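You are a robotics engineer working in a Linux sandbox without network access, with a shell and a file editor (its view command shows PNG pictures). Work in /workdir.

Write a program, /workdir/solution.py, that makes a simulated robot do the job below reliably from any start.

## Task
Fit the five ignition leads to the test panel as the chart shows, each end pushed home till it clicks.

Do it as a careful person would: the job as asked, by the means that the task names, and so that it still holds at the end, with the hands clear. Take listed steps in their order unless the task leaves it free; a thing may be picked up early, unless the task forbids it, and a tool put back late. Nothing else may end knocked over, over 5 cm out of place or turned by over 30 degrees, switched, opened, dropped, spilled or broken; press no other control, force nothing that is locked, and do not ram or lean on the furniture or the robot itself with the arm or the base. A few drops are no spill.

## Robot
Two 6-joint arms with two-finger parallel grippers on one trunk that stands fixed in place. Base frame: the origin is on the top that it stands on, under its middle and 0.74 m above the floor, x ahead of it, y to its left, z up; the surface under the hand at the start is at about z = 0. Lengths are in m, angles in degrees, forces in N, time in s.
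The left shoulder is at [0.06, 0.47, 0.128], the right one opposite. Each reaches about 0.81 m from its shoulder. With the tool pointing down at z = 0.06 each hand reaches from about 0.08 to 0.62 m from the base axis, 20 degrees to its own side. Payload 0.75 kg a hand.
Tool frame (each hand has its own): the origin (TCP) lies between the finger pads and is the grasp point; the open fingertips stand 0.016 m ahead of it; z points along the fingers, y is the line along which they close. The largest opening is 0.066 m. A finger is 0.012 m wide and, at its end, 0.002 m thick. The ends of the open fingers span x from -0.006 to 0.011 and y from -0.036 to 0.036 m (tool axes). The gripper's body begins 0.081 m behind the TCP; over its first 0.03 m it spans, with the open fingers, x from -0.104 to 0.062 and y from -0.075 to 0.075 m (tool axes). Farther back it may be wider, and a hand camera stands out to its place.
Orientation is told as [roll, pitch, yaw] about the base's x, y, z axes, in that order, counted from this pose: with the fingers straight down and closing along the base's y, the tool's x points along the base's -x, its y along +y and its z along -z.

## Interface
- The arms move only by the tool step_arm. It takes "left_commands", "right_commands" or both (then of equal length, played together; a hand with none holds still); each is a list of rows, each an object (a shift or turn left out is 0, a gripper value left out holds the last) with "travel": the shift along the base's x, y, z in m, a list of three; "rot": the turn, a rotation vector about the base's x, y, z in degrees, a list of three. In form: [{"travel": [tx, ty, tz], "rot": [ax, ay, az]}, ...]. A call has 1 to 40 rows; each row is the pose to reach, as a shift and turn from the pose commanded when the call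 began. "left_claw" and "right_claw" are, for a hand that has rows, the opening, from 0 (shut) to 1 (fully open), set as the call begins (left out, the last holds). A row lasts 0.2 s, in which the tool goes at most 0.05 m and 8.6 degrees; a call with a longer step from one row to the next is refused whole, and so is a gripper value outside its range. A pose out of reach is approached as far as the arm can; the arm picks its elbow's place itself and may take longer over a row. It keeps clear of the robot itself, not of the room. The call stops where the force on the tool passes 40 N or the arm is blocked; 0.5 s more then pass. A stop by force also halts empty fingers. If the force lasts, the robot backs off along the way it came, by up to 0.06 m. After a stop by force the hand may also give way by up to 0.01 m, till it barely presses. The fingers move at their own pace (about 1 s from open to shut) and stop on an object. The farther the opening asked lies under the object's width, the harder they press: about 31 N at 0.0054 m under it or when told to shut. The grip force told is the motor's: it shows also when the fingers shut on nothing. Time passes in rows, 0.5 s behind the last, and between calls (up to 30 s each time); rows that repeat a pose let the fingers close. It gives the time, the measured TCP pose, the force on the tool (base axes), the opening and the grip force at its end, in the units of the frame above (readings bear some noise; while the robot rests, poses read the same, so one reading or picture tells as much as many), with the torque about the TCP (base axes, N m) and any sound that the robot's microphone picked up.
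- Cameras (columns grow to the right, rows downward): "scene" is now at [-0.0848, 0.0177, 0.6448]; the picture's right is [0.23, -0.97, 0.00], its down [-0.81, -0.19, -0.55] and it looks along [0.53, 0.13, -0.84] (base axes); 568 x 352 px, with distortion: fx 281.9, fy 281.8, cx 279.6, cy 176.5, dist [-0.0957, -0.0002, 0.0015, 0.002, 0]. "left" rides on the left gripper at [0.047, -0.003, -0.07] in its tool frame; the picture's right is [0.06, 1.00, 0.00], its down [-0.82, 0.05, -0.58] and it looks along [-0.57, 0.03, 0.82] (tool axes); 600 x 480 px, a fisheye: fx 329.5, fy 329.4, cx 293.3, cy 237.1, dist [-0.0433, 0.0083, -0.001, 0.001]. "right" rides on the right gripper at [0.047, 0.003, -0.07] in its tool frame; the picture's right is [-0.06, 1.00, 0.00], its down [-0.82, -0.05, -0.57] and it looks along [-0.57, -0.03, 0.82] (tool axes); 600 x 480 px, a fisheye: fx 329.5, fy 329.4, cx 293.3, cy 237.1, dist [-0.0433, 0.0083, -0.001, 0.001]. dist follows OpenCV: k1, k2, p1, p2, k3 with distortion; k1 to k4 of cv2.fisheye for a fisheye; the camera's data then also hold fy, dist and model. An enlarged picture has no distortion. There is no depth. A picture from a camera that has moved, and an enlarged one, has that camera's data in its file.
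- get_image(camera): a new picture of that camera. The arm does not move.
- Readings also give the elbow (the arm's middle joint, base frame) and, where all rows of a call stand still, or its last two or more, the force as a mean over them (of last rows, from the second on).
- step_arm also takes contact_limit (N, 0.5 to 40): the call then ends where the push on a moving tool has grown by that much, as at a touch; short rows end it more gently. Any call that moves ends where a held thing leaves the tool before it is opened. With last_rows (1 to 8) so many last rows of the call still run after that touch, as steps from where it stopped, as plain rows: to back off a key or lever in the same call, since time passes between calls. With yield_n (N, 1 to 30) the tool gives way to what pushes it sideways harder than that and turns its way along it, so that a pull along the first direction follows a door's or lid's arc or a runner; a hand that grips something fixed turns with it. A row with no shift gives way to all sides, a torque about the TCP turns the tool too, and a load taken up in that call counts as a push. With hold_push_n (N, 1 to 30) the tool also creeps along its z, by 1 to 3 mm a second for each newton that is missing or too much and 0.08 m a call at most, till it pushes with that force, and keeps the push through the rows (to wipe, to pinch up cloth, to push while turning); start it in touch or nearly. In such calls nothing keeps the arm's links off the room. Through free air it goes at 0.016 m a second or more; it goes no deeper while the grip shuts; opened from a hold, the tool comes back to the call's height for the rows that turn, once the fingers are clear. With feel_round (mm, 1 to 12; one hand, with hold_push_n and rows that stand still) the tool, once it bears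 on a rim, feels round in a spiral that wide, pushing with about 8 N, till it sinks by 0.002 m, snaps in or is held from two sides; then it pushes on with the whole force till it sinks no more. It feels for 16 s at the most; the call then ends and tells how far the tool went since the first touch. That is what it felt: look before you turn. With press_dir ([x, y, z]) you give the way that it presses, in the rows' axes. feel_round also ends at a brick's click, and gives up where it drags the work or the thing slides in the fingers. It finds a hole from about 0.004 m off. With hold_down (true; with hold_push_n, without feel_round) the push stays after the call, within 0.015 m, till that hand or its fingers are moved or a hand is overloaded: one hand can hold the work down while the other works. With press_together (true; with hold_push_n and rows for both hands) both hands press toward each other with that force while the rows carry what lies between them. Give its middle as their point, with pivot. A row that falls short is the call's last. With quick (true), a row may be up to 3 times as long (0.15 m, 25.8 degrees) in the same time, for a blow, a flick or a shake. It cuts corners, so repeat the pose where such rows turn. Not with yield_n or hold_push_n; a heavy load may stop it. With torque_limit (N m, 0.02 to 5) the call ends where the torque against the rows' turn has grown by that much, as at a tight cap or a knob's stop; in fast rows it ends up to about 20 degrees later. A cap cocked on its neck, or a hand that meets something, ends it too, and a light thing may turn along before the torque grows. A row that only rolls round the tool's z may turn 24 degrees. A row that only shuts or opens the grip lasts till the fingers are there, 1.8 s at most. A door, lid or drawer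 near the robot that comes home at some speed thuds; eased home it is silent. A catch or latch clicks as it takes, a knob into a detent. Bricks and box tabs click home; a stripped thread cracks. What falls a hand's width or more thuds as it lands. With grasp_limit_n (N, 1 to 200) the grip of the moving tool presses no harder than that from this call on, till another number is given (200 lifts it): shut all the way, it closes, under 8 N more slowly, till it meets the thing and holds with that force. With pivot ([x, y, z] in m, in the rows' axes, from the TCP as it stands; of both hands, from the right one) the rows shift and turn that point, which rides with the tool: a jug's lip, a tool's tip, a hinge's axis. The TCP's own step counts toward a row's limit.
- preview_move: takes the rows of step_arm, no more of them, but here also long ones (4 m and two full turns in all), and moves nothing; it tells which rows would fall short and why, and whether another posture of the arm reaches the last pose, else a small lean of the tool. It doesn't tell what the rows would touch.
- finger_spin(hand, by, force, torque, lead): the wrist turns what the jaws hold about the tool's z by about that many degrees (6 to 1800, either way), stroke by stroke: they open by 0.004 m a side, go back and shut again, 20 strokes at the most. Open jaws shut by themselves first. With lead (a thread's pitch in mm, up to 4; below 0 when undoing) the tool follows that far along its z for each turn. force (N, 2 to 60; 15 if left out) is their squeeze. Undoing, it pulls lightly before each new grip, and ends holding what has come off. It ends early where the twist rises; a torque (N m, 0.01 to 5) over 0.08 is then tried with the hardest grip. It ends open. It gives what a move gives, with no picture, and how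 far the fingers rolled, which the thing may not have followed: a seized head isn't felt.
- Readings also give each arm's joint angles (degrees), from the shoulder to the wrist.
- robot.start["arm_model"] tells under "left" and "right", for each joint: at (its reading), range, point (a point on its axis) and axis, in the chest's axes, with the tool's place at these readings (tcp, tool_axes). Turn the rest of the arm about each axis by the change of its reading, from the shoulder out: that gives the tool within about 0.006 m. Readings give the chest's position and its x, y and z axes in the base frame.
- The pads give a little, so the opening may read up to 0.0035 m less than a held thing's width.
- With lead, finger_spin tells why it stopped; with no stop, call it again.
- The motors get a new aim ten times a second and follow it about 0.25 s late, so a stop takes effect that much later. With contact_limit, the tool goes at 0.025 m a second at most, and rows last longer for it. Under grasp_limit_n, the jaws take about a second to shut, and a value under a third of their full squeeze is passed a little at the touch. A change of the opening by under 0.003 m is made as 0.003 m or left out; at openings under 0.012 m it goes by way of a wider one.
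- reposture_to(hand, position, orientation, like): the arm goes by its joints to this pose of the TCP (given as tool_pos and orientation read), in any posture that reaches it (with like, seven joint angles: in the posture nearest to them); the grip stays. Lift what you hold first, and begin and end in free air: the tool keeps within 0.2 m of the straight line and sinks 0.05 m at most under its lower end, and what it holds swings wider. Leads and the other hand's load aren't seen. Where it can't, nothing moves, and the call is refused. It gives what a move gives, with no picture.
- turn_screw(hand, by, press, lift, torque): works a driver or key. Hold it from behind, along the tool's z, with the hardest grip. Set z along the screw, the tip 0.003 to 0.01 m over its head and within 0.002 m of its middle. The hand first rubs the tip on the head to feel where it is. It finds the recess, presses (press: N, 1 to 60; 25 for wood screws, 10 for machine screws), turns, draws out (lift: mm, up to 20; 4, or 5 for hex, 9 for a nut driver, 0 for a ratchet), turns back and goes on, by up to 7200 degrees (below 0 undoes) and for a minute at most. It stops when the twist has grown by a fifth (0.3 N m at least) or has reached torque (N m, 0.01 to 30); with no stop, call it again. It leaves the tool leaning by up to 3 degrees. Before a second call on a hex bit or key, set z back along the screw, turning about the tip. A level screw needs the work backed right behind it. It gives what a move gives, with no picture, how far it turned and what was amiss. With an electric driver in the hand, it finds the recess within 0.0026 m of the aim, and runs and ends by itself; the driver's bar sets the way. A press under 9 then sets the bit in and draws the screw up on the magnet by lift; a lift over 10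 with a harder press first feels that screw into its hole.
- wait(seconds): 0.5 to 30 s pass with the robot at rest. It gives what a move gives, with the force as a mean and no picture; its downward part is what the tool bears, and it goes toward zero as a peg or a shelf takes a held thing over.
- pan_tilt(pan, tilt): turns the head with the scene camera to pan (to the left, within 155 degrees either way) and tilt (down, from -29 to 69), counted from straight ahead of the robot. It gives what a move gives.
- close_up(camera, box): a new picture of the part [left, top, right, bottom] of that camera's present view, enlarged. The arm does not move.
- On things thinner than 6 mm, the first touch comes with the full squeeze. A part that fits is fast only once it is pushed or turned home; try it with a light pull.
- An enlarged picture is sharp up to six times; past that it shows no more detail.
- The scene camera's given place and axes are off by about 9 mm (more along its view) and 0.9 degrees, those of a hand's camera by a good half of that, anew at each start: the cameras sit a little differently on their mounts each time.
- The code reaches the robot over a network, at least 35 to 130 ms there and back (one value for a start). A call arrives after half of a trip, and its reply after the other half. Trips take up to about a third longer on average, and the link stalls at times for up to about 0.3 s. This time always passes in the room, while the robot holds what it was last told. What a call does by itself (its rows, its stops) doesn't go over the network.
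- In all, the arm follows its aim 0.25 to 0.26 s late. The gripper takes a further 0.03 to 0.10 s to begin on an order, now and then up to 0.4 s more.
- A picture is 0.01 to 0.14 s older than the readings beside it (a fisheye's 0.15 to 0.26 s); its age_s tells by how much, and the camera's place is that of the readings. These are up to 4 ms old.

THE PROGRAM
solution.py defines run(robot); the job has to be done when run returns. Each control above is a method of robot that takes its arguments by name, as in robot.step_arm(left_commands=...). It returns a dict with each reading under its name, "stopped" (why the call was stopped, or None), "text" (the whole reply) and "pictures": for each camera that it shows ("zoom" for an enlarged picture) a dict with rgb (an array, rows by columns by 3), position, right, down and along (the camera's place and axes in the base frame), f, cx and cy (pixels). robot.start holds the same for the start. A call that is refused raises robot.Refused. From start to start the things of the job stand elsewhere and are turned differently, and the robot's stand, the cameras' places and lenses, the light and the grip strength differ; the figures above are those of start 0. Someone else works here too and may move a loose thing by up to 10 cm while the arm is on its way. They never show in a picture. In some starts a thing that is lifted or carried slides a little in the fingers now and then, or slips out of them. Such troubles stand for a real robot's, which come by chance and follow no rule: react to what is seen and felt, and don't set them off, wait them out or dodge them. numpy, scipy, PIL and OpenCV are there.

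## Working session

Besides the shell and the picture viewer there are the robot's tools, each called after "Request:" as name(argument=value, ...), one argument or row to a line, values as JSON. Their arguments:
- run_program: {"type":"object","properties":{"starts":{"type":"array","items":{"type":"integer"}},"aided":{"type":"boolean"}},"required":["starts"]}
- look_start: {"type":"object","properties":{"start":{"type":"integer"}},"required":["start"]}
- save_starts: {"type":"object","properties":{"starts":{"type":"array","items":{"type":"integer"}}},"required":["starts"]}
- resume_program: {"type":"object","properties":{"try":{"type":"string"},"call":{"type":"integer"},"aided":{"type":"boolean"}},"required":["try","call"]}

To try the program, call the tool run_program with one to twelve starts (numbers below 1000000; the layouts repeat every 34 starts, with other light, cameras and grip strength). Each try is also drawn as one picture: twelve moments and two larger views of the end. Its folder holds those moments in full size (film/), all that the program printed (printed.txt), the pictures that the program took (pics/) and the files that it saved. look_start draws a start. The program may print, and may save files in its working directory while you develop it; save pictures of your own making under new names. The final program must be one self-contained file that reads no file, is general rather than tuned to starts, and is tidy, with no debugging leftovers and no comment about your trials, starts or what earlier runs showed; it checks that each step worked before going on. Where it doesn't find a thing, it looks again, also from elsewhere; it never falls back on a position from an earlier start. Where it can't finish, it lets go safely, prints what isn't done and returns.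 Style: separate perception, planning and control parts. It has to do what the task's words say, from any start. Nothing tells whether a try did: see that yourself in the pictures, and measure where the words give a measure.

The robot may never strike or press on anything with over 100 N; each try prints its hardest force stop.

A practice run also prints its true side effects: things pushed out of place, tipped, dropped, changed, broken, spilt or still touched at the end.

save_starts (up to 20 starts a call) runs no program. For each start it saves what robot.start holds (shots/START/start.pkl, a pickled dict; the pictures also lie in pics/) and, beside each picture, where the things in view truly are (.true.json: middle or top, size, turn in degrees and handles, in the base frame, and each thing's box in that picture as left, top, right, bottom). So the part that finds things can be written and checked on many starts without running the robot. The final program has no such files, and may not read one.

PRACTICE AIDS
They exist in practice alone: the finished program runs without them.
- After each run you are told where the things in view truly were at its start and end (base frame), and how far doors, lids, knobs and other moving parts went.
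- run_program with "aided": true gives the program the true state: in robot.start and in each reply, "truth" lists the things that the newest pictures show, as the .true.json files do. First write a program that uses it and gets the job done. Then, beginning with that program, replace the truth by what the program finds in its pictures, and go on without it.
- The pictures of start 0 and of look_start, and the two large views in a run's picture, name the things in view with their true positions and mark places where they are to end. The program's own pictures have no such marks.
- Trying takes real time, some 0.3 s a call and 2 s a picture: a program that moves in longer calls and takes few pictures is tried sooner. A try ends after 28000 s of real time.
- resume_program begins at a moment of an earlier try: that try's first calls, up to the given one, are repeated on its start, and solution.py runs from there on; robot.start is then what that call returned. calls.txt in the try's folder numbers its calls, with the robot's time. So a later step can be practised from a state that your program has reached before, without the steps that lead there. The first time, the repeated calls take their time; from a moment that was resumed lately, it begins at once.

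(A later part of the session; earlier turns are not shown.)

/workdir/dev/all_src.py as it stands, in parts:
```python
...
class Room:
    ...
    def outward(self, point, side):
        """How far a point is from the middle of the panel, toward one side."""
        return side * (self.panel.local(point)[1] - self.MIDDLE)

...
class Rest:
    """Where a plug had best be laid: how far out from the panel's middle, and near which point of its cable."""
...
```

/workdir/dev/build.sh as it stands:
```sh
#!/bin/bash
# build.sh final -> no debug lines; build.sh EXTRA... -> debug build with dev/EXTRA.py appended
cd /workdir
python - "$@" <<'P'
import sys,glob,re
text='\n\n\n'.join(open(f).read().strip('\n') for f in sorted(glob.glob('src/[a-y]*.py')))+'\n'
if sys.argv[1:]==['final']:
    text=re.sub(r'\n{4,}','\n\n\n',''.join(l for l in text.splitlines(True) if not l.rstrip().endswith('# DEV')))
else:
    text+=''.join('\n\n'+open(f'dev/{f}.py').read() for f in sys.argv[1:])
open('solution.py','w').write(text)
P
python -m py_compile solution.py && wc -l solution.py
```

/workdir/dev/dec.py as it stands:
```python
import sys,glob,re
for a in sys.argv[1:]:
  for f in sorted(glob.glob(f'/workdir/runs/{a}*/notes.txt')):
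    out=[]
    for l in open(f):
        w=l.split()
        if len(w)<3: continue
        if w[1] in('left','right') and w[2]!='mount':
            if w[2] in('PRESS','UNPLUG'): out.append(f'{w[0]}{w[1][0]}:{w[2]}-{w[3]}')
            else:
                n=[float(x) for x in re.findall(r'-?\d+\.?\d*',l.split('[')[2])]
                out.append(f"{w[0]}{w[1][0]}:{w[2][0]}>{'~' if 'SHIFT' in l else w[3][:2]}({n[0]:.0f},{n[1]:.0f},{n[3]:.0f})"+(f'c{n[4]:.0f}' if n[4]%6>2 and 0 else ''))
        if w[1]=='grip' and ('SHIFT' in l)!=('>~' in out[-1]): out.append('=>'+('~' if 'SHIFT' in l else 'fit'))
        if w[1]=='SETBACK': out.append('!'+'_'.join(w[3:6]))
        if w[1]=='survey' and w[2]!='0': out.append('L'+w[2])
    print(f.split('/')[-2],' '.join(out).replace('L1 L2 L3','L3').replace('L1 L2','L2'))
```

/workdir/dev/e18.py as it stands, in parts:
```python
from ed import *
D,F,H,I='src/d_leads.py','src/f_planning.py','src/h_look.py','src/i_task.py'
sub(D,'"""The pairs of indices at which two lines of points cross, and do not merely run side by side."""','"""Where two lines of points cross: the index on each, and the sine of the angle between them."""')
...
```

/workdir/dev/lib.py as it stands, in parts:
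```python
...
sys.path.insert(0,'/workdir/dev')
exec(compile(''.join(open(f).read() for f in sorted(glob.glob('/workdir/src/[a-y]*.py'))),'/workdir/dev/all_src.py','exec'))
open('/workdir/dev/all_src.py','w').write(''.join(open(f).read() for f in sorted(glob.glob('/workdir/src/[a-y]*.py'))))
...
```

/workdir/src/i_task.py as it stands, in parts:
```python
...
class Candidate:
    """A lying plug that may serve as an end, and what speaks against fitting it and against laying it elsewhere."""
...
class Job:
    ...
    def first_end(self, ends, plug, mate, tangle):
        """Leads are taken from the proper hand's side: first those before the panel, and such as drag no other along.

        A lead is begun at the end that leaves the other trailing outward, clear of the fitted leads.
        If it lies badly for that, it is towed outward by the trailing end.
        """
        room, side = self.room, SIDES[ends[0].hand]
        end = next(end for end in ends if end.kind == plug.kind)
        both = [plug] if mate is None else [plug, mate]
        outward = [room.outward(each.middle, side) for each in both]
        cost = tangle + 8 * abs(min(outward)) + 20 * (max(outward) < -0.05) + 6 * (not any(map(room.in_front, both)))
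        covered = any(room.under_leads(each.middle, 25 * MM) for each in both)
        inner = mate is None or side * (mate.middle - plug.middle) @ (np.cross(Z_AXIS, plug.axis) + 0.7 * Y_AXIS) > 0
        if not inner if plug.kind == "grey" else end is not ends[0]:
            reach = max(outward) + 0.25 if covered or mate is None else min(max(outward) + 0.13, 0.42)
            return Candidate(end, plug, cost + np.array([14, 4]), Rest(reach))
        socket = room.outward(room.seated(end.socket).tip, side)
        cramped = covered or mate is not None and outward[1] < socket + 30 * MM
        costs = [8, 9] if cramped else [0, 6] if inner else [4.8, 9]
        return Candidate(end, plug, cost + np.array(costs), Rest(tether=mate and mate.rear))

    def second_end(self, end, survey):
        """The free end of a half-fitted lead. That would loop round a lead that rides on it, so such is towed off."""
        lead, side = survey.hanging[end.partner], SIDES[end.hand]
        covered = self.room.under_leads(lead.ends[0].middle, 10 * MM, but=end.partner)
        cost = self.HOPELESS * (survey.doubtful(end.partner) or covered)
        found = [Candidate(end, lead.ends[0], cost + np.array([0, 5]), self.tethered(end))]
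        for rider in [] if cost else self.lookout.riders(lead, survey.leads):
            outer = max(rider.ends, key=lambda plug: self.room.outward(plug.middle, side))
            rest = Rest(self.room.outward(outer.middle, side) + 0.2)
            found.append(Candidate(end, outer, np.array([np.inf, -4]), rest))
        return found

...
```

```bash
cd /workdir && python dev/dec.py 042; grep -B1 -A1 eased runs/042_start335/notes.txt | head -20; ls runs/042_start335/pics | grep png | tr '\n' ' ' | sed 's/_zoom.png//g' | cut -c1-900
```

```text
042_start335 [32]l:o>~(-101,404,33) [50]l:o>~(60,554,35) [67]l:o>~(59,564,35) [84]l:o>~(89,521,23) [101]l:o>bl(21,327,18) L1 [141]r:o>gr(74,-260,17) [166]r:b>4(-63,-180,-42) L3 [209]r:g>~(21,-196,-30) L3 [240]r:g>co(38,-169,5) [267]r:g>mi(-78,-230,-53) L1 [300]l:o>~(13,426,60) [318]l:o>~(59,545,64) [336]l:o>~(20,556,71) [354]l:o>~(74,546,62) [372]l:o>~(42,558,69) [390]l:o>~(21,570,68) [408]l:o>~(64,557,59) [426]l:o>~(53,563,61) [444]l:o>~(25,570,64) [462]l:o>wh(66,554,55) [492]l:UNPLUG-white L3 [530]l:b>1(71,410,32) =>~ [550]l:o>~(-112,402,59) [569]l:o>~(93,487,49) [589]l:o>~(82,503,55) [608]l:b>1(-80,89,-98) =>~ [630]l:b>1(-46,271,6) [658]l:o>wh(-59,367,61) [698]r:PRESS-white [715]l:b>3(-48,387,17) [750]l:o>ye(-101,361,49) [801]r:PRESS-yellow
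[213]   down [-0.4  0.3  1.7] [-6.2 -2.3 16.9]
[214]   eased [-1.4  0.   2.9] [ 1.4  1.1 -4.2]
[215]   shut 0.0129
081 082 083 086 102 103 104 105 107 121 123 124 125 127 141 142 143 144 147 161 162 163 164 166 168 175 179 200 201 202 203 204 207 208 209 211 217 221 234 235 236 238 245 248 266 267 268 269 270 272 274 275 277 279 280 283 285 299 300 301 302 303 305 307 308 310 313 314 316 318 324 328 343 344 345 347 353 356 371 372 373 374 375 377 378 379 382 394 395 396 397 398 400 413 414 415 416 417 419 432 433 434 435 436 438 451 452 453 454 455 457 470 471 472 473 474 476 488 489 490 491 492 495 507 508 509 510 511 513 526 527 528 529 530 532 544 545 546 547 548 551 557 561 578 579 580 603 604 605 606 607 609 611 612 614 616 617 619 621 623 636 637 638 639 640 642 644 656 657 659 660 662 664 677 678 679 680 682 684 697 698 699 700 703 705 707 720 721 722 725 731 734 749 750 751 753 760 764 792 808 809 810 812 818 821 844 845 846 848 854 857 867 898 912 
```

View /workdir/runs/042_start335/film.png

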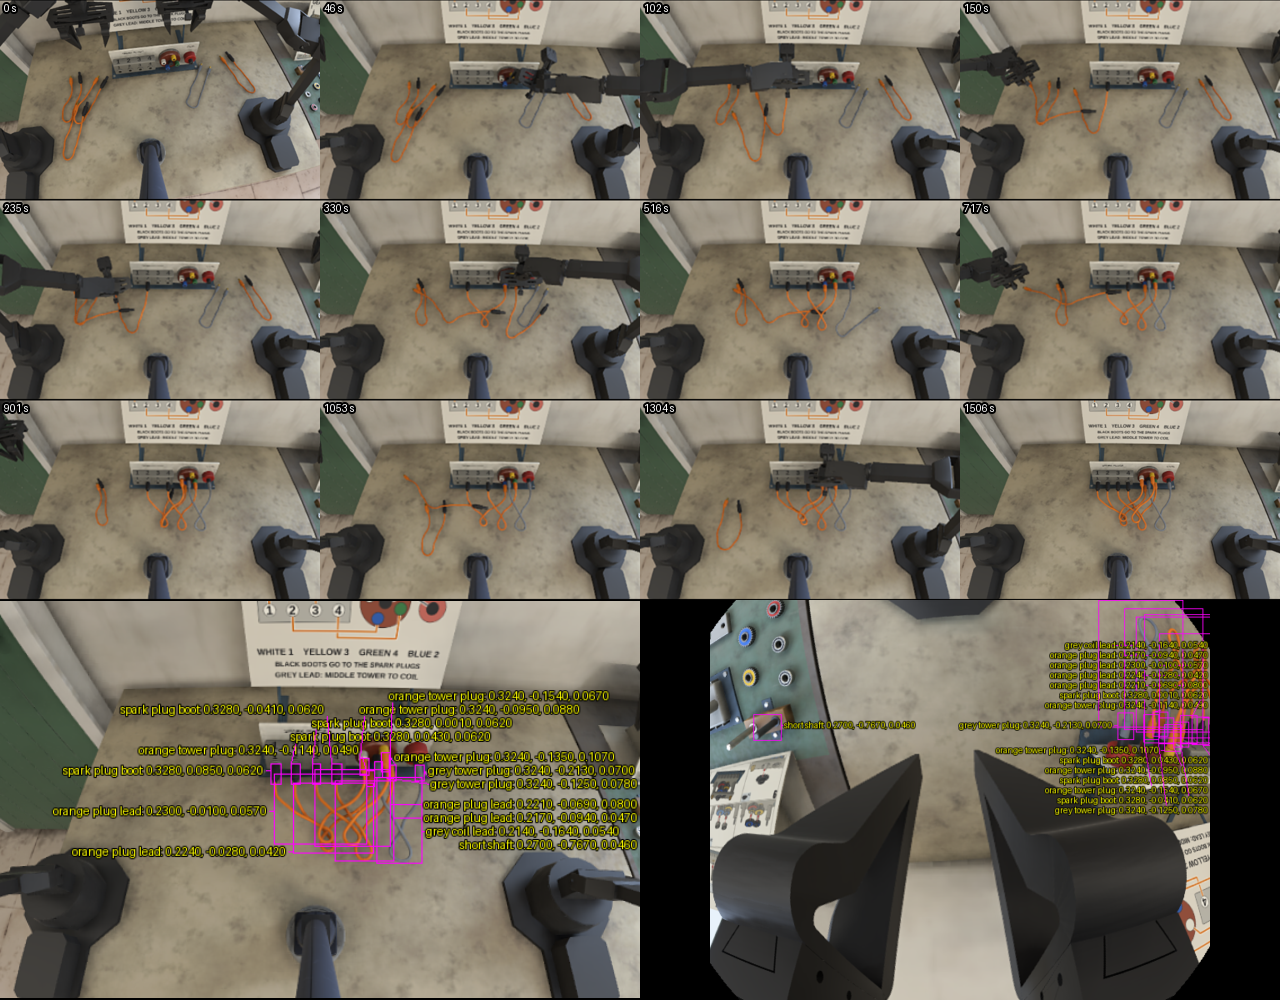

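```bash
cd /workdir && python - <<'P'
def sub(f,a,b):
    p='/workdir/src/'+f; t=open(p).read(); assert t.count(a)==1,(f,a,t.count(a)); open(p,'w').write(t.replace(a,b))
sub('i_task.py','''            outer = max(rider.ends, key=lambda plug: self.room.outward(plug.middle, side))
            rest = Rest(self.room.outward(outer.middle, side) + 0.2)
            found.append(Candidate(end, outer, np.array([np.inf, -4]), rest))
''','''            inner = min(rider.ends, key=lambda plug: self.room.outward(plug.middle, side))
            rest = Rest(self.room.outward(lead.ends[0].middle, side) + 0.12)
            found.append(Candidate(end, inner, np.array([np.inf, -3]), rest))
''')
sub('i_task.py',"so such is towed off.","so such is lifted off.")
sub('i_task.py',"            return Candidate(end, plug, cost + np.array([14, 4]), Rest(reach))\n","            return Candidate(end, plug, cost + np.array([14, 4 if outward[0] < 0.44 else 10]), Rest(reach))\n")
P
python dev/dec.py 032 033 034 038 039 | grep -o "[lr]:[og]>~([-0-9]*,-\?[3-9][0-9][0-9],[-0-9]*)" | sort -t, -k2 -n | tr '\n' ' '; dev/jump.sh 041_start335 64 "2"; python dev/names.py
```

```text
l:o>~(32,303,0) l:o>~(109,306,1) l:o>~(109,306,1) l:o>~(109,306,2) l:o>~(110,306,2) l:o>~(25,316,-51) l:o>~(26,318,-45) l:o>~(26,318,-50) l:o>~(-19,325,-7) l:o>~(152,328,11) l:o>~(16,329,-11) l:o>~(85,329,27) l:o>~(-88,332,59) l:o>~(-37,333,-25) l:o>~(-75,336,57) l:o>~(15,338,1) l:o>~(44,338,34) l:o>~(4,340,20) l:o>~(-50,348,65) l:o>~(-115,361,81) l:o>~(-86,363,-11) l:o>~(47,376,19) l:o>~(60,392,12) l:o>~(59,394,13) l:o>~(52,401,19) l:o>~(63,407,21) l:o>~(61,411,18) l:o>~(59,412,20) l:o>~(66,416,22) l:o>~(62,418,23) l:o>~(63,428,25) l:o>~(44,436,-16) l:o>~(-16,438,42) l:o>~(-16,444,54) l:o>~(59,454,33) 2481 solution.py
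undefined set()
unused ['kk']
long [(2436, 148)]
```

Request:
resume_program(
  try="041_start335",
  call=64,
)

```text
start 335: the program ran to its end; ended at 731 s after 343 calls; force stops 0; side effects: none; picture: runs/043_start335/film.png
truly, at the start (base frame, m): orange plug lead middle [0.234, 0.24, 0.007]; orange tower plug middle [0.349, 0.201, 0.007], turned -118.0 degrees; spark plug boot middle [0.332, 0.164, 0.008], turned -118.0 degrees; orange plug lead middle [0.104, 0.292, 0.005]; orange tower plug middle [0.227, 0.282, 0.008], turned -104.0 degrees; spark plug boot middle [0.215, 0.243, 0.009], turned -103.0 degrees; orange plug lead middle [0.251, 0.306, 0.004]; orange tower plug middle [0.365, 0.317, 0.008], turned -80.0 degrees; spark plug boot middle [0.372, 0.276, 0.009], turned -80.0 degrees; orange plug lead middle [0.274, -0.446, 0.003]; orange tower plug middle [0.383, -0.389, 0.008], turned -72.0 degrees; spark plug boot middle [0.396, -0.429, 0.009], turned -72.0 degrees; grey coil lead middle [0.238, -0.227, 0.003]; grey tower plug middle [0.351, -0.272, 0.008], turned -121.0 degrees; grey tower plug middle [0.329, -0.307, 0.008], turned -121.0 degrees
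truly, at the end (base frame, m): orange plug lead middle [0.223, -0.033, 0.042]; orange tower plug middle [0.324, -0.114, 0.049], turned -92.0 degrees; spark plug boot middle [0.328, 0.043, 0.062], turned -89.0 degrees; orange plug lead middle [0.229, -0.007, 0.059]; orange tower plug middle [0.324, -0.095, 0.088], turned -93.0 degrees; spark plug boot middle [0.328, 0.085, 0.062], turned -89.0 degrees; orange plug lead middle [0.221, -0.069, 0.082]; orange tower plug middle [0.324, -0.136, 0.107], turned -90.0 degrees; spark plug boot middle [0.328, 0.001, 0.062], turned -89.0 degrees; orange plug lead middle [0.217, -0.093, 0.047]; orange tower plug middle [0.324, -0.154, 0.067], turned -91.0 degrees; spark plug boot middle [0.328, -0.041, 0.062], turned -91.0 degrees; grey coil lead middle [0.213, -0.166, 0.056]; grey tower plug middle [0.324, -0.213, 0.07], turned -91.0 degrees; grey tower plug middle [0.324, -0.125, 0.078], turned -89.0 degrees; short shaft middle [0.27, -0.767, 0.046], turned -90.0 degrees
All five leads are fitted.
real 735 s, in calls 678 s, cpu 59 s
```

```bash
cd /workdir && python dev/dec.py 043; grep -B1 -A1 eased runs/043_start335/notes.txt | head -12; rm -rf dev/src044; cp -r src dev/src044; dev/build.sh logproxy
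```

```text
043_start335 [32]l:b>~(-60,260,1) [50]l:o>bl(1,317,30) [87]r:o>gr(74,-260,16) [113]r:b>4(-61,-181,-42) [147]r:g>~(21,-196,-30) [165]r:g>co(35,-164,7) [194]r:g>mi(-67,-238,-47) [221]l:b>1(-66,380,30) [249]l:o>wh(-112,392,66) [283]l:b>3(75,408,11) [315]l:o>ye(-66,292,65) [358]r:PRESS-yellow
[152]   down [1.3 0.9 1.6] [-8.3 -3.5 20.8]
[153]   eased [0.7 1.2 2.5] [ 0.1  0.  -2.8]
[154]   shut 0.0129
--
[171]   down [-0.1  0.1  1.6] [-11.2  -6.2  26.1]
[172]   eased [-0.4 -1.   2. ] [ 2.7  1.6 -3.1]
[173]   shut 0.0137
2436 solution.py
```

Request:
run_program(
  starts=[376,386,389,392,394,398,401,402,405,426,435,437],
)

```text
start 376: the program ran to its end; ended at 700 s after 394 calls; force stops 0; side effects: none; picture: runs/044_start376/film.png
truly, at the start (base frame, m): orange plug lead middle [0.225, 0.312, 0.005]; orange tower plug middle [0.349, 0.297, 0.008], turned -108.0 degrees; spark plug boot middle [0.321, 0.23, 0.014], turned -120.0 degrees; orange plug lead middle [0.347, 0.253, 0.003]; orange tower plug middle [0.464, 0.28, 0.008], turned -90.0 degrees; spark plug boot middle [0.47, 0.244, 0.009], turned -84.0 degrees; orange plug lead middle [0.341, 0.338, 0.006]; orange tower plug middle [0.452, 0.386, 0.008], turned -72.0 degrees; spark plug boot middle [0.465, 0.347, 0.009], turned -72.0 degrees; orange plug lead middle [0.398, -0.182, 0.014]; orange tower plug middle [0.514, -0.214, 0.008], turned -114.0 degrees; spark plug boot middle [0.497, -0.252, 0.009], turned -113.0 degrees; grey coil lead middle [0.263, -0.267, 0.003]; grey tower plug middle [0.367, -0.205, 0.008], turned -69.0 degrees; grey tower plug middle [0.382, -0.244, 0.008], turned -69.0 degrees; short shaft middle [0.32, -0.667, 0.046], turned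 -90.0 degrees
truly, at the end (base frame, m): orange plug lead middle [0.278, 0.093, 0.057]; orange tower plug middle [0.374, 0.005, 0.088], turned -92.0 degrees; spark plug boot middle [0.377, 0.185, 0.062], turned -89.0 degrees; orange plug lead middle [0.269, 0.033, 0.077]; orange tower plug middle [0.374, -0.035, 0.107], turned -92.0 degrees; spark plug boot middle [0.378, 0.101, 0.062], turned -90.0 degrees; orange plug lead middle [0.273, 0.064, 0.042]; orange tower plug middle [0.374, -0.014, 0.049], turned -91.0 degrees; spark plug boot middle [0.378, 0.143, 0.062], turned -89.0 degrees; orange plug lead middle [0.27, 0.005, 0.057]; orange tower plug middle [0.374, -0.054, 0.067], turned -91.0 degrees; spark plug boot middle [0.377, 0.059, 0.062], turned -91.0 degrees; grey coil lead middle [0.263, -0.066, 0.055]; grey tower plug middle [0.374, -0.113, 0.07], turned -91.0 degrees; grey tower plug middle [0.374, -0.025, 0.078], turned -89.0 degrees; short shaft middle [0.32, -0.667, 0.046], turned -90.0 degrees
All five leads are fitted.
real 853 s, in calls 759 s, cpu 73 s

start 386: the program ran to its end; ended at 844 s after 469 calls; force stops 0; side effects: none; picture: runs/044_start386/film.png
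truly, at the start (base frame, m): orange plug lead middle [0.344, 0.196, 0.003]; orange tower plug middle [0.466, 0.223, 0.008], turned -96.0 degrees; spark plug boot middle [0.462, 0.181, 0.009], turned -96.0 degrees; orange plug lead middle [0.136, 0.277, 0.005]; orange tower plug middle [0.26, 0.287, 0.008], turned -95.0 degrees; spark plug boot middle [0.252, 0.232, 0.009], turned -101.0 degrees; orange plug lead middle [0.235, 0.229, 0.003]; orange tower plug middle [0.35, 0.271, 0.008], turned -81.0 degrees; spark plug boot middle [0.358, 0.23, 0.009], turned -80.0 degrees; orange plug lead middle [0.282, -0.4, 0.009]; orange tower plug middle [0.38, -0.474, 0.008], turned 61.0 degrees; spark plug boot middle [0.392, -0.447, 0.008], turned 56.0 degrees; grey coil lead middle [0.294, -0.338, 0.003]; grey tower plug middle [0.407, -0.299, 0.008], turned -80.0 degrees; grey tower plug middle [0.412, -0.32, 0.008], turned -73.0 degrees
truly, at the end (base frame, m): orange plug lead middle [0.223, -0.032, 0.039]; orange tower plug middle [0.324, -0.114, 0.049], turned -92.0 degrees; spark plug boot middle [0.327, 0.043, 0.062], turned -89.0 degrees; orange plug lead middle [0.229, -0.007, 0.059]; orange tower plug middle [0.324, -0.095, 0.088], turned -92.0 degrees; spark plug boot middle [0.328, 0.085, 0.062], turned -89.0 degrees; orange plug lead middle [0.22, -0.066, 0.08]; orange tower plug middle [0.324, -0.135, 0.107], turned -92.0 degrees; spark plug boot middle [0.328, 0.001, 0.062], turned -90.0 degrees; orange plug lead middle [0.209, -0.098, 0.05]; orange tower plug middle [0.324, -0.154, 0.067], turned 90.0 degrees; spark plug boot middle [0.328, -0.041, 0.062], turned 90.0 degrees; grey coil lead middle [0.213, -0.165, 0.056]; grey tower plug middle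 [0.324, -0.213, 0.07], turned -90.0 degrees; grey tower plug middle [0.324, -0.125, 0.078], turned -90.0 degrees; short shaft middle [0.27, -0.767, 0.046], turned -90.0 degrees
Setback at socket green: the plug is no longer where it was seen
Setback at socket green: the plug is no longer where it was seen
All five leads are fitted.
real 1044 s, in calls 926 s, cpu 102 s

start 389: the program ran to its end; ended at 667 s after 359 calls; force stops 0; side effects: none; picture: runs/044_start389/film.png
truly, at the start (base frame, m): orange plug lead middle [0.24, 0.258, 0.003]; orange tower plug middle [0.362, 0.245, 0.008], turned -106.0 degrees; spark plug boot middle [0.35, 0.204, 0.009], turned -106.0 degrees; orange plug lead middle [0.348, 0.378, 0.006]; orange tower plug middle [0.44, 0.305, 0.008], turned -135.0 degrees; spark plug boot middle [0.456, 0.324, 0.009], turned -110.0 degrees; orange plug lead middle [0.454, 0.423, 0.003]; orange tower plug middle [0.572, 0.457, 0.008], turned -83.0 degrees; spark plug boot middle [0.578, 0.415, 0.009], turned -85.0 degrees; orange plug lead middle [0.41, -0.219, 0.003]; orange tower plug middle [0.532, -0.231, 0.008], turned -105.0 degrees; spark plug boot middle [0.521, -0.271, 0.009], turned -105.0 degrees; grey coil lead middle [0.297, -0.048, 0.003]; grey tower plug middle [0.41, -0.089, 0.008], turned -120.0 degrees; grey tower plug middle [0.389, -0.125, 0.008], turned -120.0 degrees; short shaft middle [0.37, -0.667, 0.046], turned -90.0 degrees
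truly, at the end (base frame, m): orange plug lead middle [0.325, 0.066, 0.034]; orange tower plug middle [0.424, -0.014, 0.049], turned -91.0 degrees; spark plug boot middle [0.428, 0.143, 0.062], turned -89.0 degrees; orange plug lead middle [0.329, 0.092, 0.055]; orange tower plug middle [0.424, 0.004, 0.088], turned -92.0 degrees; spark plug boot middle [0.428, 0.185, 0.062], turned -89.0 degrees; orange plug lead middle [0.32, 0.032, 0.076]; orange tower plug middle [0.424, -0.035, 0.107], turned -91.0 degrees; spark plug boot middle [0.428, 0.101, 0.062], turned -90.0 degrees; orange plug lead middle [0.316, 0.006, 0.051]; orange tower plug middle [0.424, -0.054, 0.067], turned -91.0 degrees; spark plug boot middle [0.428, 0.059, 0.062], turned -90.0 degrees; grey coil lead middle [0.313, -0.066, 0.058]; grey tower plug middle [0.424, -0.113, 0.07], turned -90.0 degrees; grey tower plug middle [0.423, -0.026, 0.078], turned -89.0 degrees; ball bearing middle [0.245, -0.635, 0.007], turned -90.0 degrees
All five leads are fitted.
real 801 s, in calls 725 s, cpu 61 s

start 392: the program ran to its end; ended at 812 s after 438 calls; force stops 0; side effects: none; picture: runs/044_start392/film.png
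truly, at the start (base frame, m): orange plug lead middle [0.219, 0.092, 0.003]; orange tower plug middle [0.324, 0.155, 0.008], turned -69.0 degrees; spark plug boot middle [0.34, 0.116, 0.009], turned -69.0 degrees; orange plug lead middle [0.392, 0.326, 0.005]; orange tower plug middle [0.494, 0.398, 0.008], turned -66.0 degrees; spark plug boot middle [0.517, 0.334, 0.009], turned -75.0 degrees; orange plug lead middle [0.392, 0.278, 0.005]; orange tower plug middle [0.512, 0.276, 0.008], turned -104.0 degrees; spark plug boot middle [0.509, 0.239, 0.009], turned -97.0 degrees; orange plug lead middle [0.214, -0.316, 0.003]; orange tower plug middle [0.336, -0.329, 0.008], turned -106.0 degrees; spark plug boot middle [0.325, -0.369, 0.009], turned -106.0 degrees; grey coil lead middle [0.338, -0.255, 0.003]; grey tower plug middle [0.454, -0.221, 0.008], turned -84.0 degrees; grey tower plug middle [0.459, -0.263, 0.008], turned -84.0 degrees
truly, at the end (base frame, m): orange plug lead middle [0.273, 0.015, 0.041]; orange tower plug middle [0.374, -0.064, 0.049], turned -91.0 degrees; spark plug boot middle [0.377, 0.093, 0.062], turned -89.0 degrees; orange plug lead middle [0.277, 0.035, 0.064]; orange tower plug middle [0.374, -0.046, 0.088], turned 91.0 degrees; spark plug boot middle [0.378, 0.135, 0.062], turned -89.0 degrees; orange plug lead middle [0.294, 0.005, 0.071]; orange tower plug middle [0.374, -0.085, 0.107], turned -92.0 degrees; spark plug boot middle [0.378, 0.051, 0.062], turned 93.0 degrees; orange plug lead middle [0.268, -0.045, 0.044]; orange tower plug middle [0.374, -0.104, 0.067], turned -91.0 degrees; spark plug boot middle [0.378, 0.009, 0.062], turned -89.0 degrees; grey coil lead middle [0.264, -0.114, 0.053]; grey tower plug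 middle [0.374, -0.163, 0.07], turned -90.0 degrees; grey tower plug middle [0.374, -0.075, 0.078], turned -89.0 degrees; short shaft middle [0.32, -0.717, 0.046], turned -90.0 degrees
All five leads are fitted.
real 1047 s, in calls 950 s, cpu 79 s

start 394: the program ran to its end; ended at 651 s after 360 calls; force stops 0; side effects: none; picture: runs/044_start394/film.png
truly, at the start (base frame, m): orange plug lead middle [0.273, 0.276, 0.003]; orange tower plug middle [0.394, 0.299, 0.008], turned -89.0 degrees; spark plug boot middle [0.395, 0.257, 0.009], turned -89.0 degrees; orange plug lead middle [0.447, 0.472, 0.007]; orange tower plug middle [0.546, 0.41, 0.008], turned -127.0 degrees; spark plug boot middle [0.522, 0.376, 0.009], turned -126.0 degrees; orange plug lead middle [0.351, 0.41, 0.003]; orange tower plug middle [0.44, 0.495, 0.008], turned -56.0 degrees; spark plug boot middle [0.463, 0.46, 0.009], turned -56.0 degrees; orange plug lead middle [0.325, -0.257, 0.003]; orange tower plug middle [0.445, -0.231, 0.008], turned -87.0 degrees; spark plug boot middle [0.447, -0.273, 0.009], turned -87.0 degrees; grey coil lead middle [0.34, -0.104, 0.003]; grey tower plug middle [0.456, -0.136, 0.008], turned -115.0 degrees; grey tower plug middle [0.438, -0.174, 0.008], turned -115.0 degrees; short shaft middle [0.37, -0.617, 0.046], turned -90.0 degrees
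truly, at the end (base frame, m): orange plug lead middle [0.323, 0.115, 0.043]; orange tower plug middle [0.424, 0.036, 0.049], turned -91.0 degrees; spark plug boot middle [0.428, 0.193, 0.062], turned -89.0 degrees; orange plug lead middle [0.337, 0.143, 0.053]; orange tower plug middle [0.424, 0.054, 0.088], turned -91.0 degrees; spark plug boot middle [0.428, 0.235, 0.062], turned -89.0 degrees; orange plug lead middle [0.32, 0.084, 0.076]; orange tower plug middle [0.424, 0.014, 0.107], turned -90.0 degrees; spark plug boot middle [0.428, 0.151, 0.062], turned -90.0 degrees; orange plug lead middle [0.316, 0.056, 0.049]; orange tower plug middle [0.424, -0.004, 0.067], turned -91.0 degrees; spark plug boot middle [0.428, 0.108, 0.062], turned -88.0 degrees; grey coil lead middle [0.313, -0.017, 0.059]; grey tower plug middle [0.424, -0.063, 0.07], turned -90.0 degrees; grey tower plug middle [0.424, 0.025, 0.078], turned -90.0 degrees; ball bearing middle [0.245, -0.585, 0.007], turned -90.0 degrees
All five leads are fitted.
real 818 s, in calls 740 s, cpu 61 s

start 398: the program ran to its end; ended at 3321 s after 1753 calls; force stops 1, the hardest at 48 N; side effects: none; picture: runs/044_start398/film.png
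truly, at the start (base frame, m): orange plug lead middle [0.105, 0.22, 0.003]; orange tower plug middle [0.217, 0.169, 0.008], turned -124.0 degrees; spark plug boot middle [0.193, 0.134, 0.009], turned -124.0 degrees; orange plug lead middle [0.242, 0.212, 0.007]; orange tower plug middle [0.339, 0.271, 0.008], turned -53.0 degrees; spark plug boot middle [0.364, 0.237, 0.009], turned -53.0 degrees; orange plug lead middle [0.344, 0.201, 0.008]; orange tower plug middle [0.435, 0.274, 0.008], turned -57.0 degrees; spark plug boot middle [0.458, 0.238, 0.009], turned -58.0 degrees; orange plug lead middle [0.309, -0.364, 0.003]; orange tower plug middle [0.417, -0.422, 0.008], turned -128.0 degrees; spark plug boot middle [0.391, -0.455, 0.009], turned -128.0 degrees; grey coil lead middle [0.106, -0.25, 0.003]; grey tower plug middle [0.224, -0.275, 0.008], turned -112.0 degrees; grey tower plug middle [0.208, -0.314, 0.008], turned -112.0 degrees
truly, at the end (base frame, m): orange plug lead middle [0.208, 0.133, 0.034]; orange tower plug middle [0.099, 0.119, 0.014], turned 141.0 degrees; spark plug boot middle [0.327, 0.085, 0.062], turned -90.0 degrees; orange plug lead middle [0.223, -0.037, 0.041]; orange tower plug middle [0.324, -0.114, 0.049], turned -92.0 degrees; spark plug boot middle [0.327, 0.043, 0.062], turned -89.0 degrees; orange plug lead middle [0.282, 0.093, 0.073]; orange tower plug middle [0.191, 0.13, 0.054], turned -95.0 degrees; spark plug boot middle [0.328, 0.001, 0.062], turned -91.0 degrees; orange plug lead middle [0.218, -0.092, 0.044]; orange tower plug middle [0.324, -0.154, 0.067], turned -92.0 degrees; spark plug boot middle [0.328, -0.041, 0.062], turned -90.0 degrees; grey coil lead middle [0.215, -0.164, 0.055]; grey tower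 plug middle [0.324, -0.213, 0.07], turned -91.0 degrees; grey tower plug middle [0.324, -0.125, 0.078], turned -89.0 degrees; short shaft middle [0.27, -0.767, 0.046], turned -90.0 degrees
r where it was seen
Setback at socket 3: the fingers have not caught the plug alone
Letting go where the hand is: the left arm was stopped in row 18 (left hand): the force on the tool passed its limit at 48 N (the readings are from after the stop); the commanded pose is now the measured one
Setback at socket yellow: the plug is no longer where it was seen
Setback at socket yellow: the plug is no longer where it was seen
Setback at socket yellow: the plug is no longer where it was seen
Sockets 1 and white seem to hold two different leads.
Sockets 1 and white seem to hold two different leads.
Setback at socket white: the plug does not go home in socket white
Setback at socket white: the plug is no longer where it was seen
Setback at socket white: the plug cannot be gripped where it lies
Setback at socket white: the plug cannot be gripped where it lies
Setback at socket white: the plug is no longer where it was seen
Setback at socket white: the plug is no longer where it was seen
Setback at socket white: the plug is no longer where it was seen
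Setback at socket white: the plug is no longer where it was seen
Setback at socket white: the plug cannot be gripped where it lies
Setback at socket 3: the plug is not seen between the fingers
Setback at socket 3: the plug is no longer where it was seen
Setback at socket 3: the plug is no longer where it was seen
Setback at socket 3: the fingers have not caught the plug alone
Setback at socket 3: the fingers have not caught the plug alone
Setback at socket 3: the plug is not seen between the fingers
Setback at socket 3: the fingers have not caught the plug alone
Setback at socket 3: the fingers have not caught the plug alone
Setback at socket yellow: the plug is no longer where it was seen
Setback at socket yellow: the plug is no longer where it was seen
Setback at socket yellow: the plug is no longer where it was seen
Setback at socket yellow: the plug is no longer where it was seen
Setback at socket yellow: the plug is no longer where it was seen
Setback at socket yellow: the plug is no longer where it was seen
Setback at socket yellow: the plug is no longer where it was seen
Setback at socket yellow: the plug is no longer where it was seen
Setback at socket yellow: the plug is no longer where it was seen
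Setback at socket yellow: the plug is no longer where it was seen
Setback at socket yellow: the plug is no longer where it was seen
Not done: no plug is home in white, yellow.
real 4367 s, in calls 4004 s, cpu 358 s

start 401: the program ran to its end; ended at 626 s after 338 calls; force stops 0; side effects: none; picture: runs/044_start401/film.png
truly, at the start (base frame, m): orange plug lead middle [0.332, 0.318, 0.006]; orange tower plug middle [0.453, 0.289, 0.007], turned -113.0 degrees; spark plug boot middle [0.427, 0.239, 0.011], turned -120.0 degrees; orange plug lead middle [0.333, 0.305, 0.01]; orange tower plug middle [0.394, 0.407, 0.014], turned 154.0 degrees; spark plug boot middle [0.442, 0.35, 0.009], turned 108.0 degrees; orange plug lead middle [0.393, 0.429, 0.003]; orange tower plug middle [0.495, 0.497, 0.008], turned -66.0 degrees; spark plug boot middle [0.512, 0.459, 0.009], turned -66.0 degrees; orange plug lead middle [0.18, -0.245, 0.003]; orange tower plug middle [0.294, -0.291, 0.008], turned -122.0 degrees; spark plug boot middle [0.271, -0.327, 0.009], turned -122.0 degrees; grey coil lead middle [0.389, -0.253, 0.003]; grey tower plug middle [0.496, -0.197, 0.008], turned -73.0 degrees; grey tower plug middle [0.509, -0.237, 0.008], turned -73.0 degrees; short shaft middle [0.32, -0.667, 0.046], turned -90.0 degrees
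truly, at the end (base frame, m): orange plug lead middle [0.281, 0.092, 0.052]; orange tower plug middle [0.374, 0.004, 0.088], turned -91.0 degrees; spark plug boot middle [0.378, 0.185, 0.062], turned -89.0 degrees; orange plug lead middle [0.263, 0.071, 0.042]; orange tower plug middle [0.374, -0.014, 0.049], turned 89.0 degrees; spark plug boot middle [0.378, 0.143, 0.062], turned 90.0 degrees; orange plug lead middle [0.27, 0.033, 0.074]; orange tower plug middle [0.374, -0.036, 0.107], turned -91.0 degrees; spark plug boot middle [0.378, 0.101, 0.062], turned -90.0 degrees; orange plug lead middle [0.267, 0.005, 0.048]; orange tower plug middle [0.374, -0.054, 0.067], turned -91.0 degrees; spark plug boot middle [0.378, 0.059, 0.062], turned -89.0 degrees; grey coil lead middle [0.263, -0.065, 0.056]; grey tower plug middle [0.373, -0.113, 0.07], turned -90.0 degrees; grey tower plug middle [0.374, -0.025, 0.078], turned -90.0 degrees; short shaft middle [0.32, -0.667, 0.046], turned -90.0 degrees
All five leads are fitted.
real 788 s, in calls 713 s, cpu 57 s

start 402: the program ran to its end; ended at 629 s after 349 calls; force stops 0; side effects: none; picture: runs/044_start402/film.png
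truly, at the start (base frame, m): orange plug lead middle [0.256, 0.241, 0.003]; orange tower plug middle [0.367, 0.196, 0.008], turned -124.0 degrees; spark plug boot middle [0.35, 0.159, 0.009], turned -122.0 degrees; orange plug lead middle [0.335, 0.232, 0.013]; orange tower plug middle [0.434, 0.298, 0.008], turned -63.0 degrees; spark plug boot middle [0.453, 0.261, 0.009], turned -61.0 degrees; orange plug lead middle [0.201, 0.349, 0.003]; orange tower plug middle [0.299, 0.419, 0.008], turned -64.0 degrees; spark plug boot middle [0.32, 0.384, 0.009], turned -66.0 degrees; orange plug lead middle [0.233, -0.312, 0.006]; orange tower plug middle [0.343, -0.362, 0.01], turned -125.0 degrees; spark plug boot middle [0.322, -0.401, 0.008], turned -127.0 degrees; grey coil lead middle [0.326, -0.319, 0.003]; grey tower plug middle [0.447, -0.302, 0.008], turned -94.0 degrees; grey tower plug middle [0.443, -0.354, 0.008], turned -94.0 degrees
truly, at the end (base frame, m): orange plug lead middle [0.229, -0.007, 0.057]; orange tower plug middle [0.324, -0.095, 0.088], turned -92.0 degrees; spark plug boot middle [0.328, 0.085, 0.062], turned -89.0 degrees; orange plug lead middle [0.228, -0.037, 0.048]; orange tower plug middle [0.324, -0.114, 0.049], turned -92.0 degrees; spark plug boot middle [0.328, 0.043, 0.062], turned -89.0 degrees; orange plug lead middle [0.22, -0.066, 0.078]; orange tower plug middle [0.324, -0.135, 0.107], turned -92.0 degrees; spark plug boot middle [0.328, 0.001, 0.062], turned -90.0 degrees; orange plug lead middle [0.217, -0.095, 0.047]; orange tower plug middle [0.324, -0.154, 0.067], turned -91.0 degrees; spark plug boot middle [0.328, -0.041, 0.062], turned -89.0 degrees; grey coil lead middle [0.213, -0.167, 0.056]; grey tower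 plug middle [0.324, -0.213, 0.07], turned -91.0 degrees; grey tower plug middle [0.324, -0.125, 0.078], turned -90.0 degrees; short shaft middle [0.27, -0.767, 0.046], turned -90.0 degrees
All five leads are fitted.
real 762 s, in calls 689 s, cpu 59 s

start 405: the program ran to its end; ended at 592 s after 330 calls; force stops 0; side effects: none; picture: runs/044_start405/film.png
truly, at the start (base frame, m): orange plug lead middle [0.444, 0.334, 0.01]; orange tower plug middle [0.567, 0.35, 0.008], turned -113.0 degrees; spark plug boot middle [0.55, 0.311, 0.009], turned -114.0 degrees; orange plug lead middle [0.361, 0.315, 0.003]; orange tower plug middle [0.449, 0.401, 0.008], turned -55.0 degrees; spark plug boot middle [0.473, 0.366, 0.009], turned -55.0 degrees; orange plug lead middle [0.387, 0.589, 0.003]; orange tower plug middle [0.509, 0.576, 0.008], turned -106.0 degrees; spark plug boot middle [0.498, 0.536, 0.009], turned -106.0 degrees; orange plug lead middle [0.436, -0.218, 0.003]; orange tower plug middle [0.54, -0.152, 0.008], turned -67.0 degrees; spark plug boot middle [0.556, -0.191, 0.009], turned -67.0 degrees; grey coil lead middle [0.278, -0.103, 0.003]; grey tower plug middle [0.395, -0.137, 0.008], turned -116.0 degrees; grey tower plug middle [0.376, -0.175, 0.008], turned -116.0 degrees; short shaft middle [0.37, -0.617, 0.046], turned -90.0 degrees
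truly, at the end (base frame, m): orange plug lead middle [0.326, 0.113, 0.035]; orange tower plug middle [0.424, 0.036, 0.049], turned -91.0 degrees; spark plug boot middle [0.428, 0.193, 0.062], turned -90.0 degrees; orange plug lead middle [0.329, 0.142, 0.055]; orange tower plug middle [0.424, 0.054, 0.088], turned -91.0 degrees; spark plug boot middle [0.428, 0.235, 0.062], turned -89.0 degrees; orange plug lead middle [0.32, 0.081, 0.075]; orange tower plug middle [0.424, 0.014, 0.107], turned -90.0 degrees; spark plug boot middle [0.428, 0.151, 0.062], turned -90.0 degrees; orange plug lead middle [0.316, 0.056, 0.051]; orange tower plug middle [0.424, -0.004, 0.067], turned -91.0 degrees; spark plug boot middle [0.428, 0.109, 0.062], turned -90.0 degrees; grey coil lead middle [0.313, -0.015, 0.056]; grey tower plug middle [0.424, -0.063, 0.07], turned -90.0 degrees; grey tower plug middle [0.424, 0.025, 0.078], turned -89.0 degrees; ball bearing middle [0.245, -0.585, 0.007], turned -90.0 degrees
All five leads are fitted.
real 745 s, in calls 666 s, cpu 56 s

start 426: the program ran to its end; ended at 800 s after 437 calls; force stops 0; side effects: none; picture: runs/044_start426/film.png
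truly, at the start (base frame, m): orange plug lead middle [0.219, 0.092, 0.003]; orange tower plug middle [0.324, 0.155, 0.008], turned -69.0 degrees; spark plug boot middle [0.34, 0.116, 0.009], turned -69.0 degrees; orange plug lead middle [0.392, 0.326, 0.005]; orange tower plug middle [0.494, 0.398, 0.008], turned -66.0 degrees; spark plug boot middle [0.517, 0.334, 0.009], turned -75.0 degrees; orange plug lead middle [0.392, 0.278, 0.005]; orange tower plug middle [0.512, 0.276, 0.008], turned -104.0 degrees; spark plug boot middle [0.509, 0.239, 0.009], turned -97.0 degrees; orange plug lead middle [0.214, -0.316, 0.003]; orange tower plug middle [0.336, -0.329, 0.008], turned -106.0 degrees; spark plug boot middle [0.325, -0.369, 0.009], turned -106.0 degrees; grey coil lead middle [0.338, -0.255, 0.003]; grey tower plug middle [0.454, -0.221, 0.008], turned -84.0 degrees; grey tower plug middle [0.459, -0.263, 0.008], turned -84.0 degrees
truly, at the end (base frame, m): orange plug lead middle [0.274, 0.017, 0.039]; orange tower plug middle [0.374, -0.064, 0.049], turned -92.0 degrees; spark plug boot middle [0.378, 0.093, 0.062], turned -89.0 degrees; orange plug lead middle [0.3, 0.018, 0.067]; orange tower plug middle [0.374, -0.046, 0.088], turned 92.0 degrees; spark plug boot middle [0.378, 0.135, 0.062], turned -89.0 degrees; orange plug lead middle [0.306, 0.017, 0.077]; orange tower plug middle [0.373, -0.085, 0.107], turned -93.0 degrees; spark plug boot middle [0.377, 0.051, 0.062], turned 93.0 degrees; orange plug lead middle [0.27, -0.045, 0.038]; orange tower plug middle [0.374, -0.104, 0.067], turned -91.0 degrees; spark plug boot middle [0.378, 0.009, 0.062], turned -89.0 degrees; grey coil lead middle [0.264, -0.113, 0.054]; grey tower plug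 middle [0.374, -0.163, 0.07], turned -90.0 degrees; grey tower plug middle [0.374, -0.075, 0.078], turned -90.0 degrees; short shaft middle [0.32, -0.717, 0.046], turned -90.0 degrees
All five leads are fitted.
real 1057 s, in calls 963 s, cpu 76 s

start 435: the program ran to its end; ended at 619 s after 335 calls; force stops 0; side effects: none; picture: runs/044_start435/film.png
truly, at the start (base frame, m): orange plug lead middle [0.332, 0.318, 0.006]; orange tower plug middle [0.453, 0.289, 0.007], turned -113.0 degrees; spark plug boot middle [0.427, 0.239, 0.011], turned -120.0 degrees; orange plug lead middle [0.333, 0.305, 0.01]; orange tower plug middle [0.394, 0.407, 0.014], turned 154.0 degrees; spark plug boot middle [0.442, 0.35, 0.009], turned 108.0 degrees; orange plug lead middle [0.393, 0.429, 0.003]; orange tower plug middle [0.495, 0.497, 0.008], turned -66.0 degrees; spark plug boot middle [0.512, 0.459, 0.009], turned -66.0 degrees; orange plug lead middle [0.18, -0.245, 0.003]; orange tower plug middle [0.294, -0.291, 0.008], turned -122.0 degrees; spark plug boot middle [0.271, -0.327, 0.009], turned -122.0 degrees; grey coil lead middle [0.389, -0.253, 0.003]; grey tower plug middle [0.496, -0.197, 0.008], turned -73.0 degrees; grey tower plug middle [0.509, -0.237, 0.008], turned -73.0 degrees; short shaft middle [0.32, -0.667, 0.046], turned -90.0 degrees
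truly, at the end (base frame, m): orange plug lead middle [0.281, 0.091, 0.053]; orange tower plug middle [0.374, 0.004, 0.088], turned -91.0 degrees; spark plug boot middle [0.378, 0.185, 0.062], turned -89.0 degrees; orange plug lead middle [0.263, 0.07, 0.041]; orange tower plug middle [0.374, -0.014, 0.049], turned 89.0 degrees; spark plug boot middle [0.378, 0.143, 0.062], turned 90.0 degrees; orange plug lead middle [0.27, 0.032, 0.075]; orange tower plug middle [0.374, -0.036, 0.107], turned -90.0 degrees; spark plug boot middle [0.377, 0.101, 0.062], turned -90.0 degrees; orange plug lead middle [0.266, 0.005, 0.048]; orange tower plug middle [0.374, -0.054, 0.067], turned -91.0 degrees; spark plug boot middle [0.378, 0.059, 0.062], turned -89.0 degrees; grey coil lead middle [0.263, -0.066, 0.056]; grey tower plug middle [0.374, -0.113, 0.07], turned -90.0 degrees; grey tower plug middle [0.374, -0.025, 0.078], turned -90.0 degrees; short shaft middle [0.32, -0.667, 0.046], turned -90.0 degrees
All five leads are fitted.
real 783 s, in calls 703 s, cpu 59 s

start 437: the program ran to its end; ended at 727 s after 388 calls; force stops 1, the hardest at 47 N; side effects: none; picture: runs/044_start437/film.png
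truly, at the start (base frame, m): orange plug lead middle [0.234, 0.24, 0.007]; orange tower plug middle [0.349, 0.201, 0.007], turned -118.0 degrees; spark plug boot middle [0.332, 0.164, 0.008], turned -118.0 degrees; orange plug lead middle [0.104, 0.292, 0.005]; orange tower plug middle [0.227, 0.282, 0.008], turned -104.0 degrees; spark plug boot middle [0.215, 0.243, 0.009], turned -103.0 degrees; orange plug lead middle [0.251, 0.306, 0.004]; orange tower plug middle [0.365, 0.317, 0.008], turned -80.0 degrees; spark plug boot middle [0.372, 0.276, 0.009], turned -80.0 degrees; orange plug lead middle [0.274, -0.446, 0.003]; orange tower plug middle [0.383, -0.389, 0.008], turned -72.0 degrees; spark plug boot middle [0.396, -0.429, 0.009], turned -72.0 degrees; grey coil lead middle [0.238, -0.227, 0.003]; grey tower plug middle [0.351, -0.272, 0.008], turned -121.0 degrees; grey tower plug middle [0.329, -0.307, 0.008], turned -121.0 degrees
truly, at the end (base frame, m): orange plug lead middle [0.228, -0.007, 0.06]; orange tower plug middle [0.324, -0.095, 0.088], turned -92.0 degrees; spark plug boot middle [0.328, 0.085, 0.062], turned -89.0 degrees; orange plug lead middle [0.224, -0.035, 0.042]; orange tower plug middle [0.324, -0.114, 0.049], turned -91.0 degrees; spark plug boot middle [0.328, 0.043, 0.062], turned -90.0 degrees; orange plug lead middle [0.22, -0.068, 0.083]; orange tower plug middle [0.324, -0.135, 0.107], turned -91.0 degrees; spark plug boot middle [0.327, 0.001, 0.062], turned -90.0 degrees; orange plug lead middle [0.217, -0.094, 0.047]; orange tower plug middle [0.324, -0.154, 0.067], turned -90.0 degrees; spark plug boot middle [0.328, -0.041, 0.062], turned -90.0 degrees; grey coil lead middle [0.213, -0.166, 0.055]; grey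 tower plug middle [0.324, -0.213, 0.07], turned -90.0 degrees; grey tower plug middle [0.324, -0.125, 0.078], turned -89.0 degrees; short shaft middle [0.27, -0.767, 0.046], turned -90.0 degrees
Setback at socket middle: the right arm was stopped in row 4 (right hand): the force on the tool passed its limit at 47 N (the readings are from after the stop); the commanded pose is now the measured one
All five leads are fitted.
real 855 s, in calls 767 s, cpu 69 s
```

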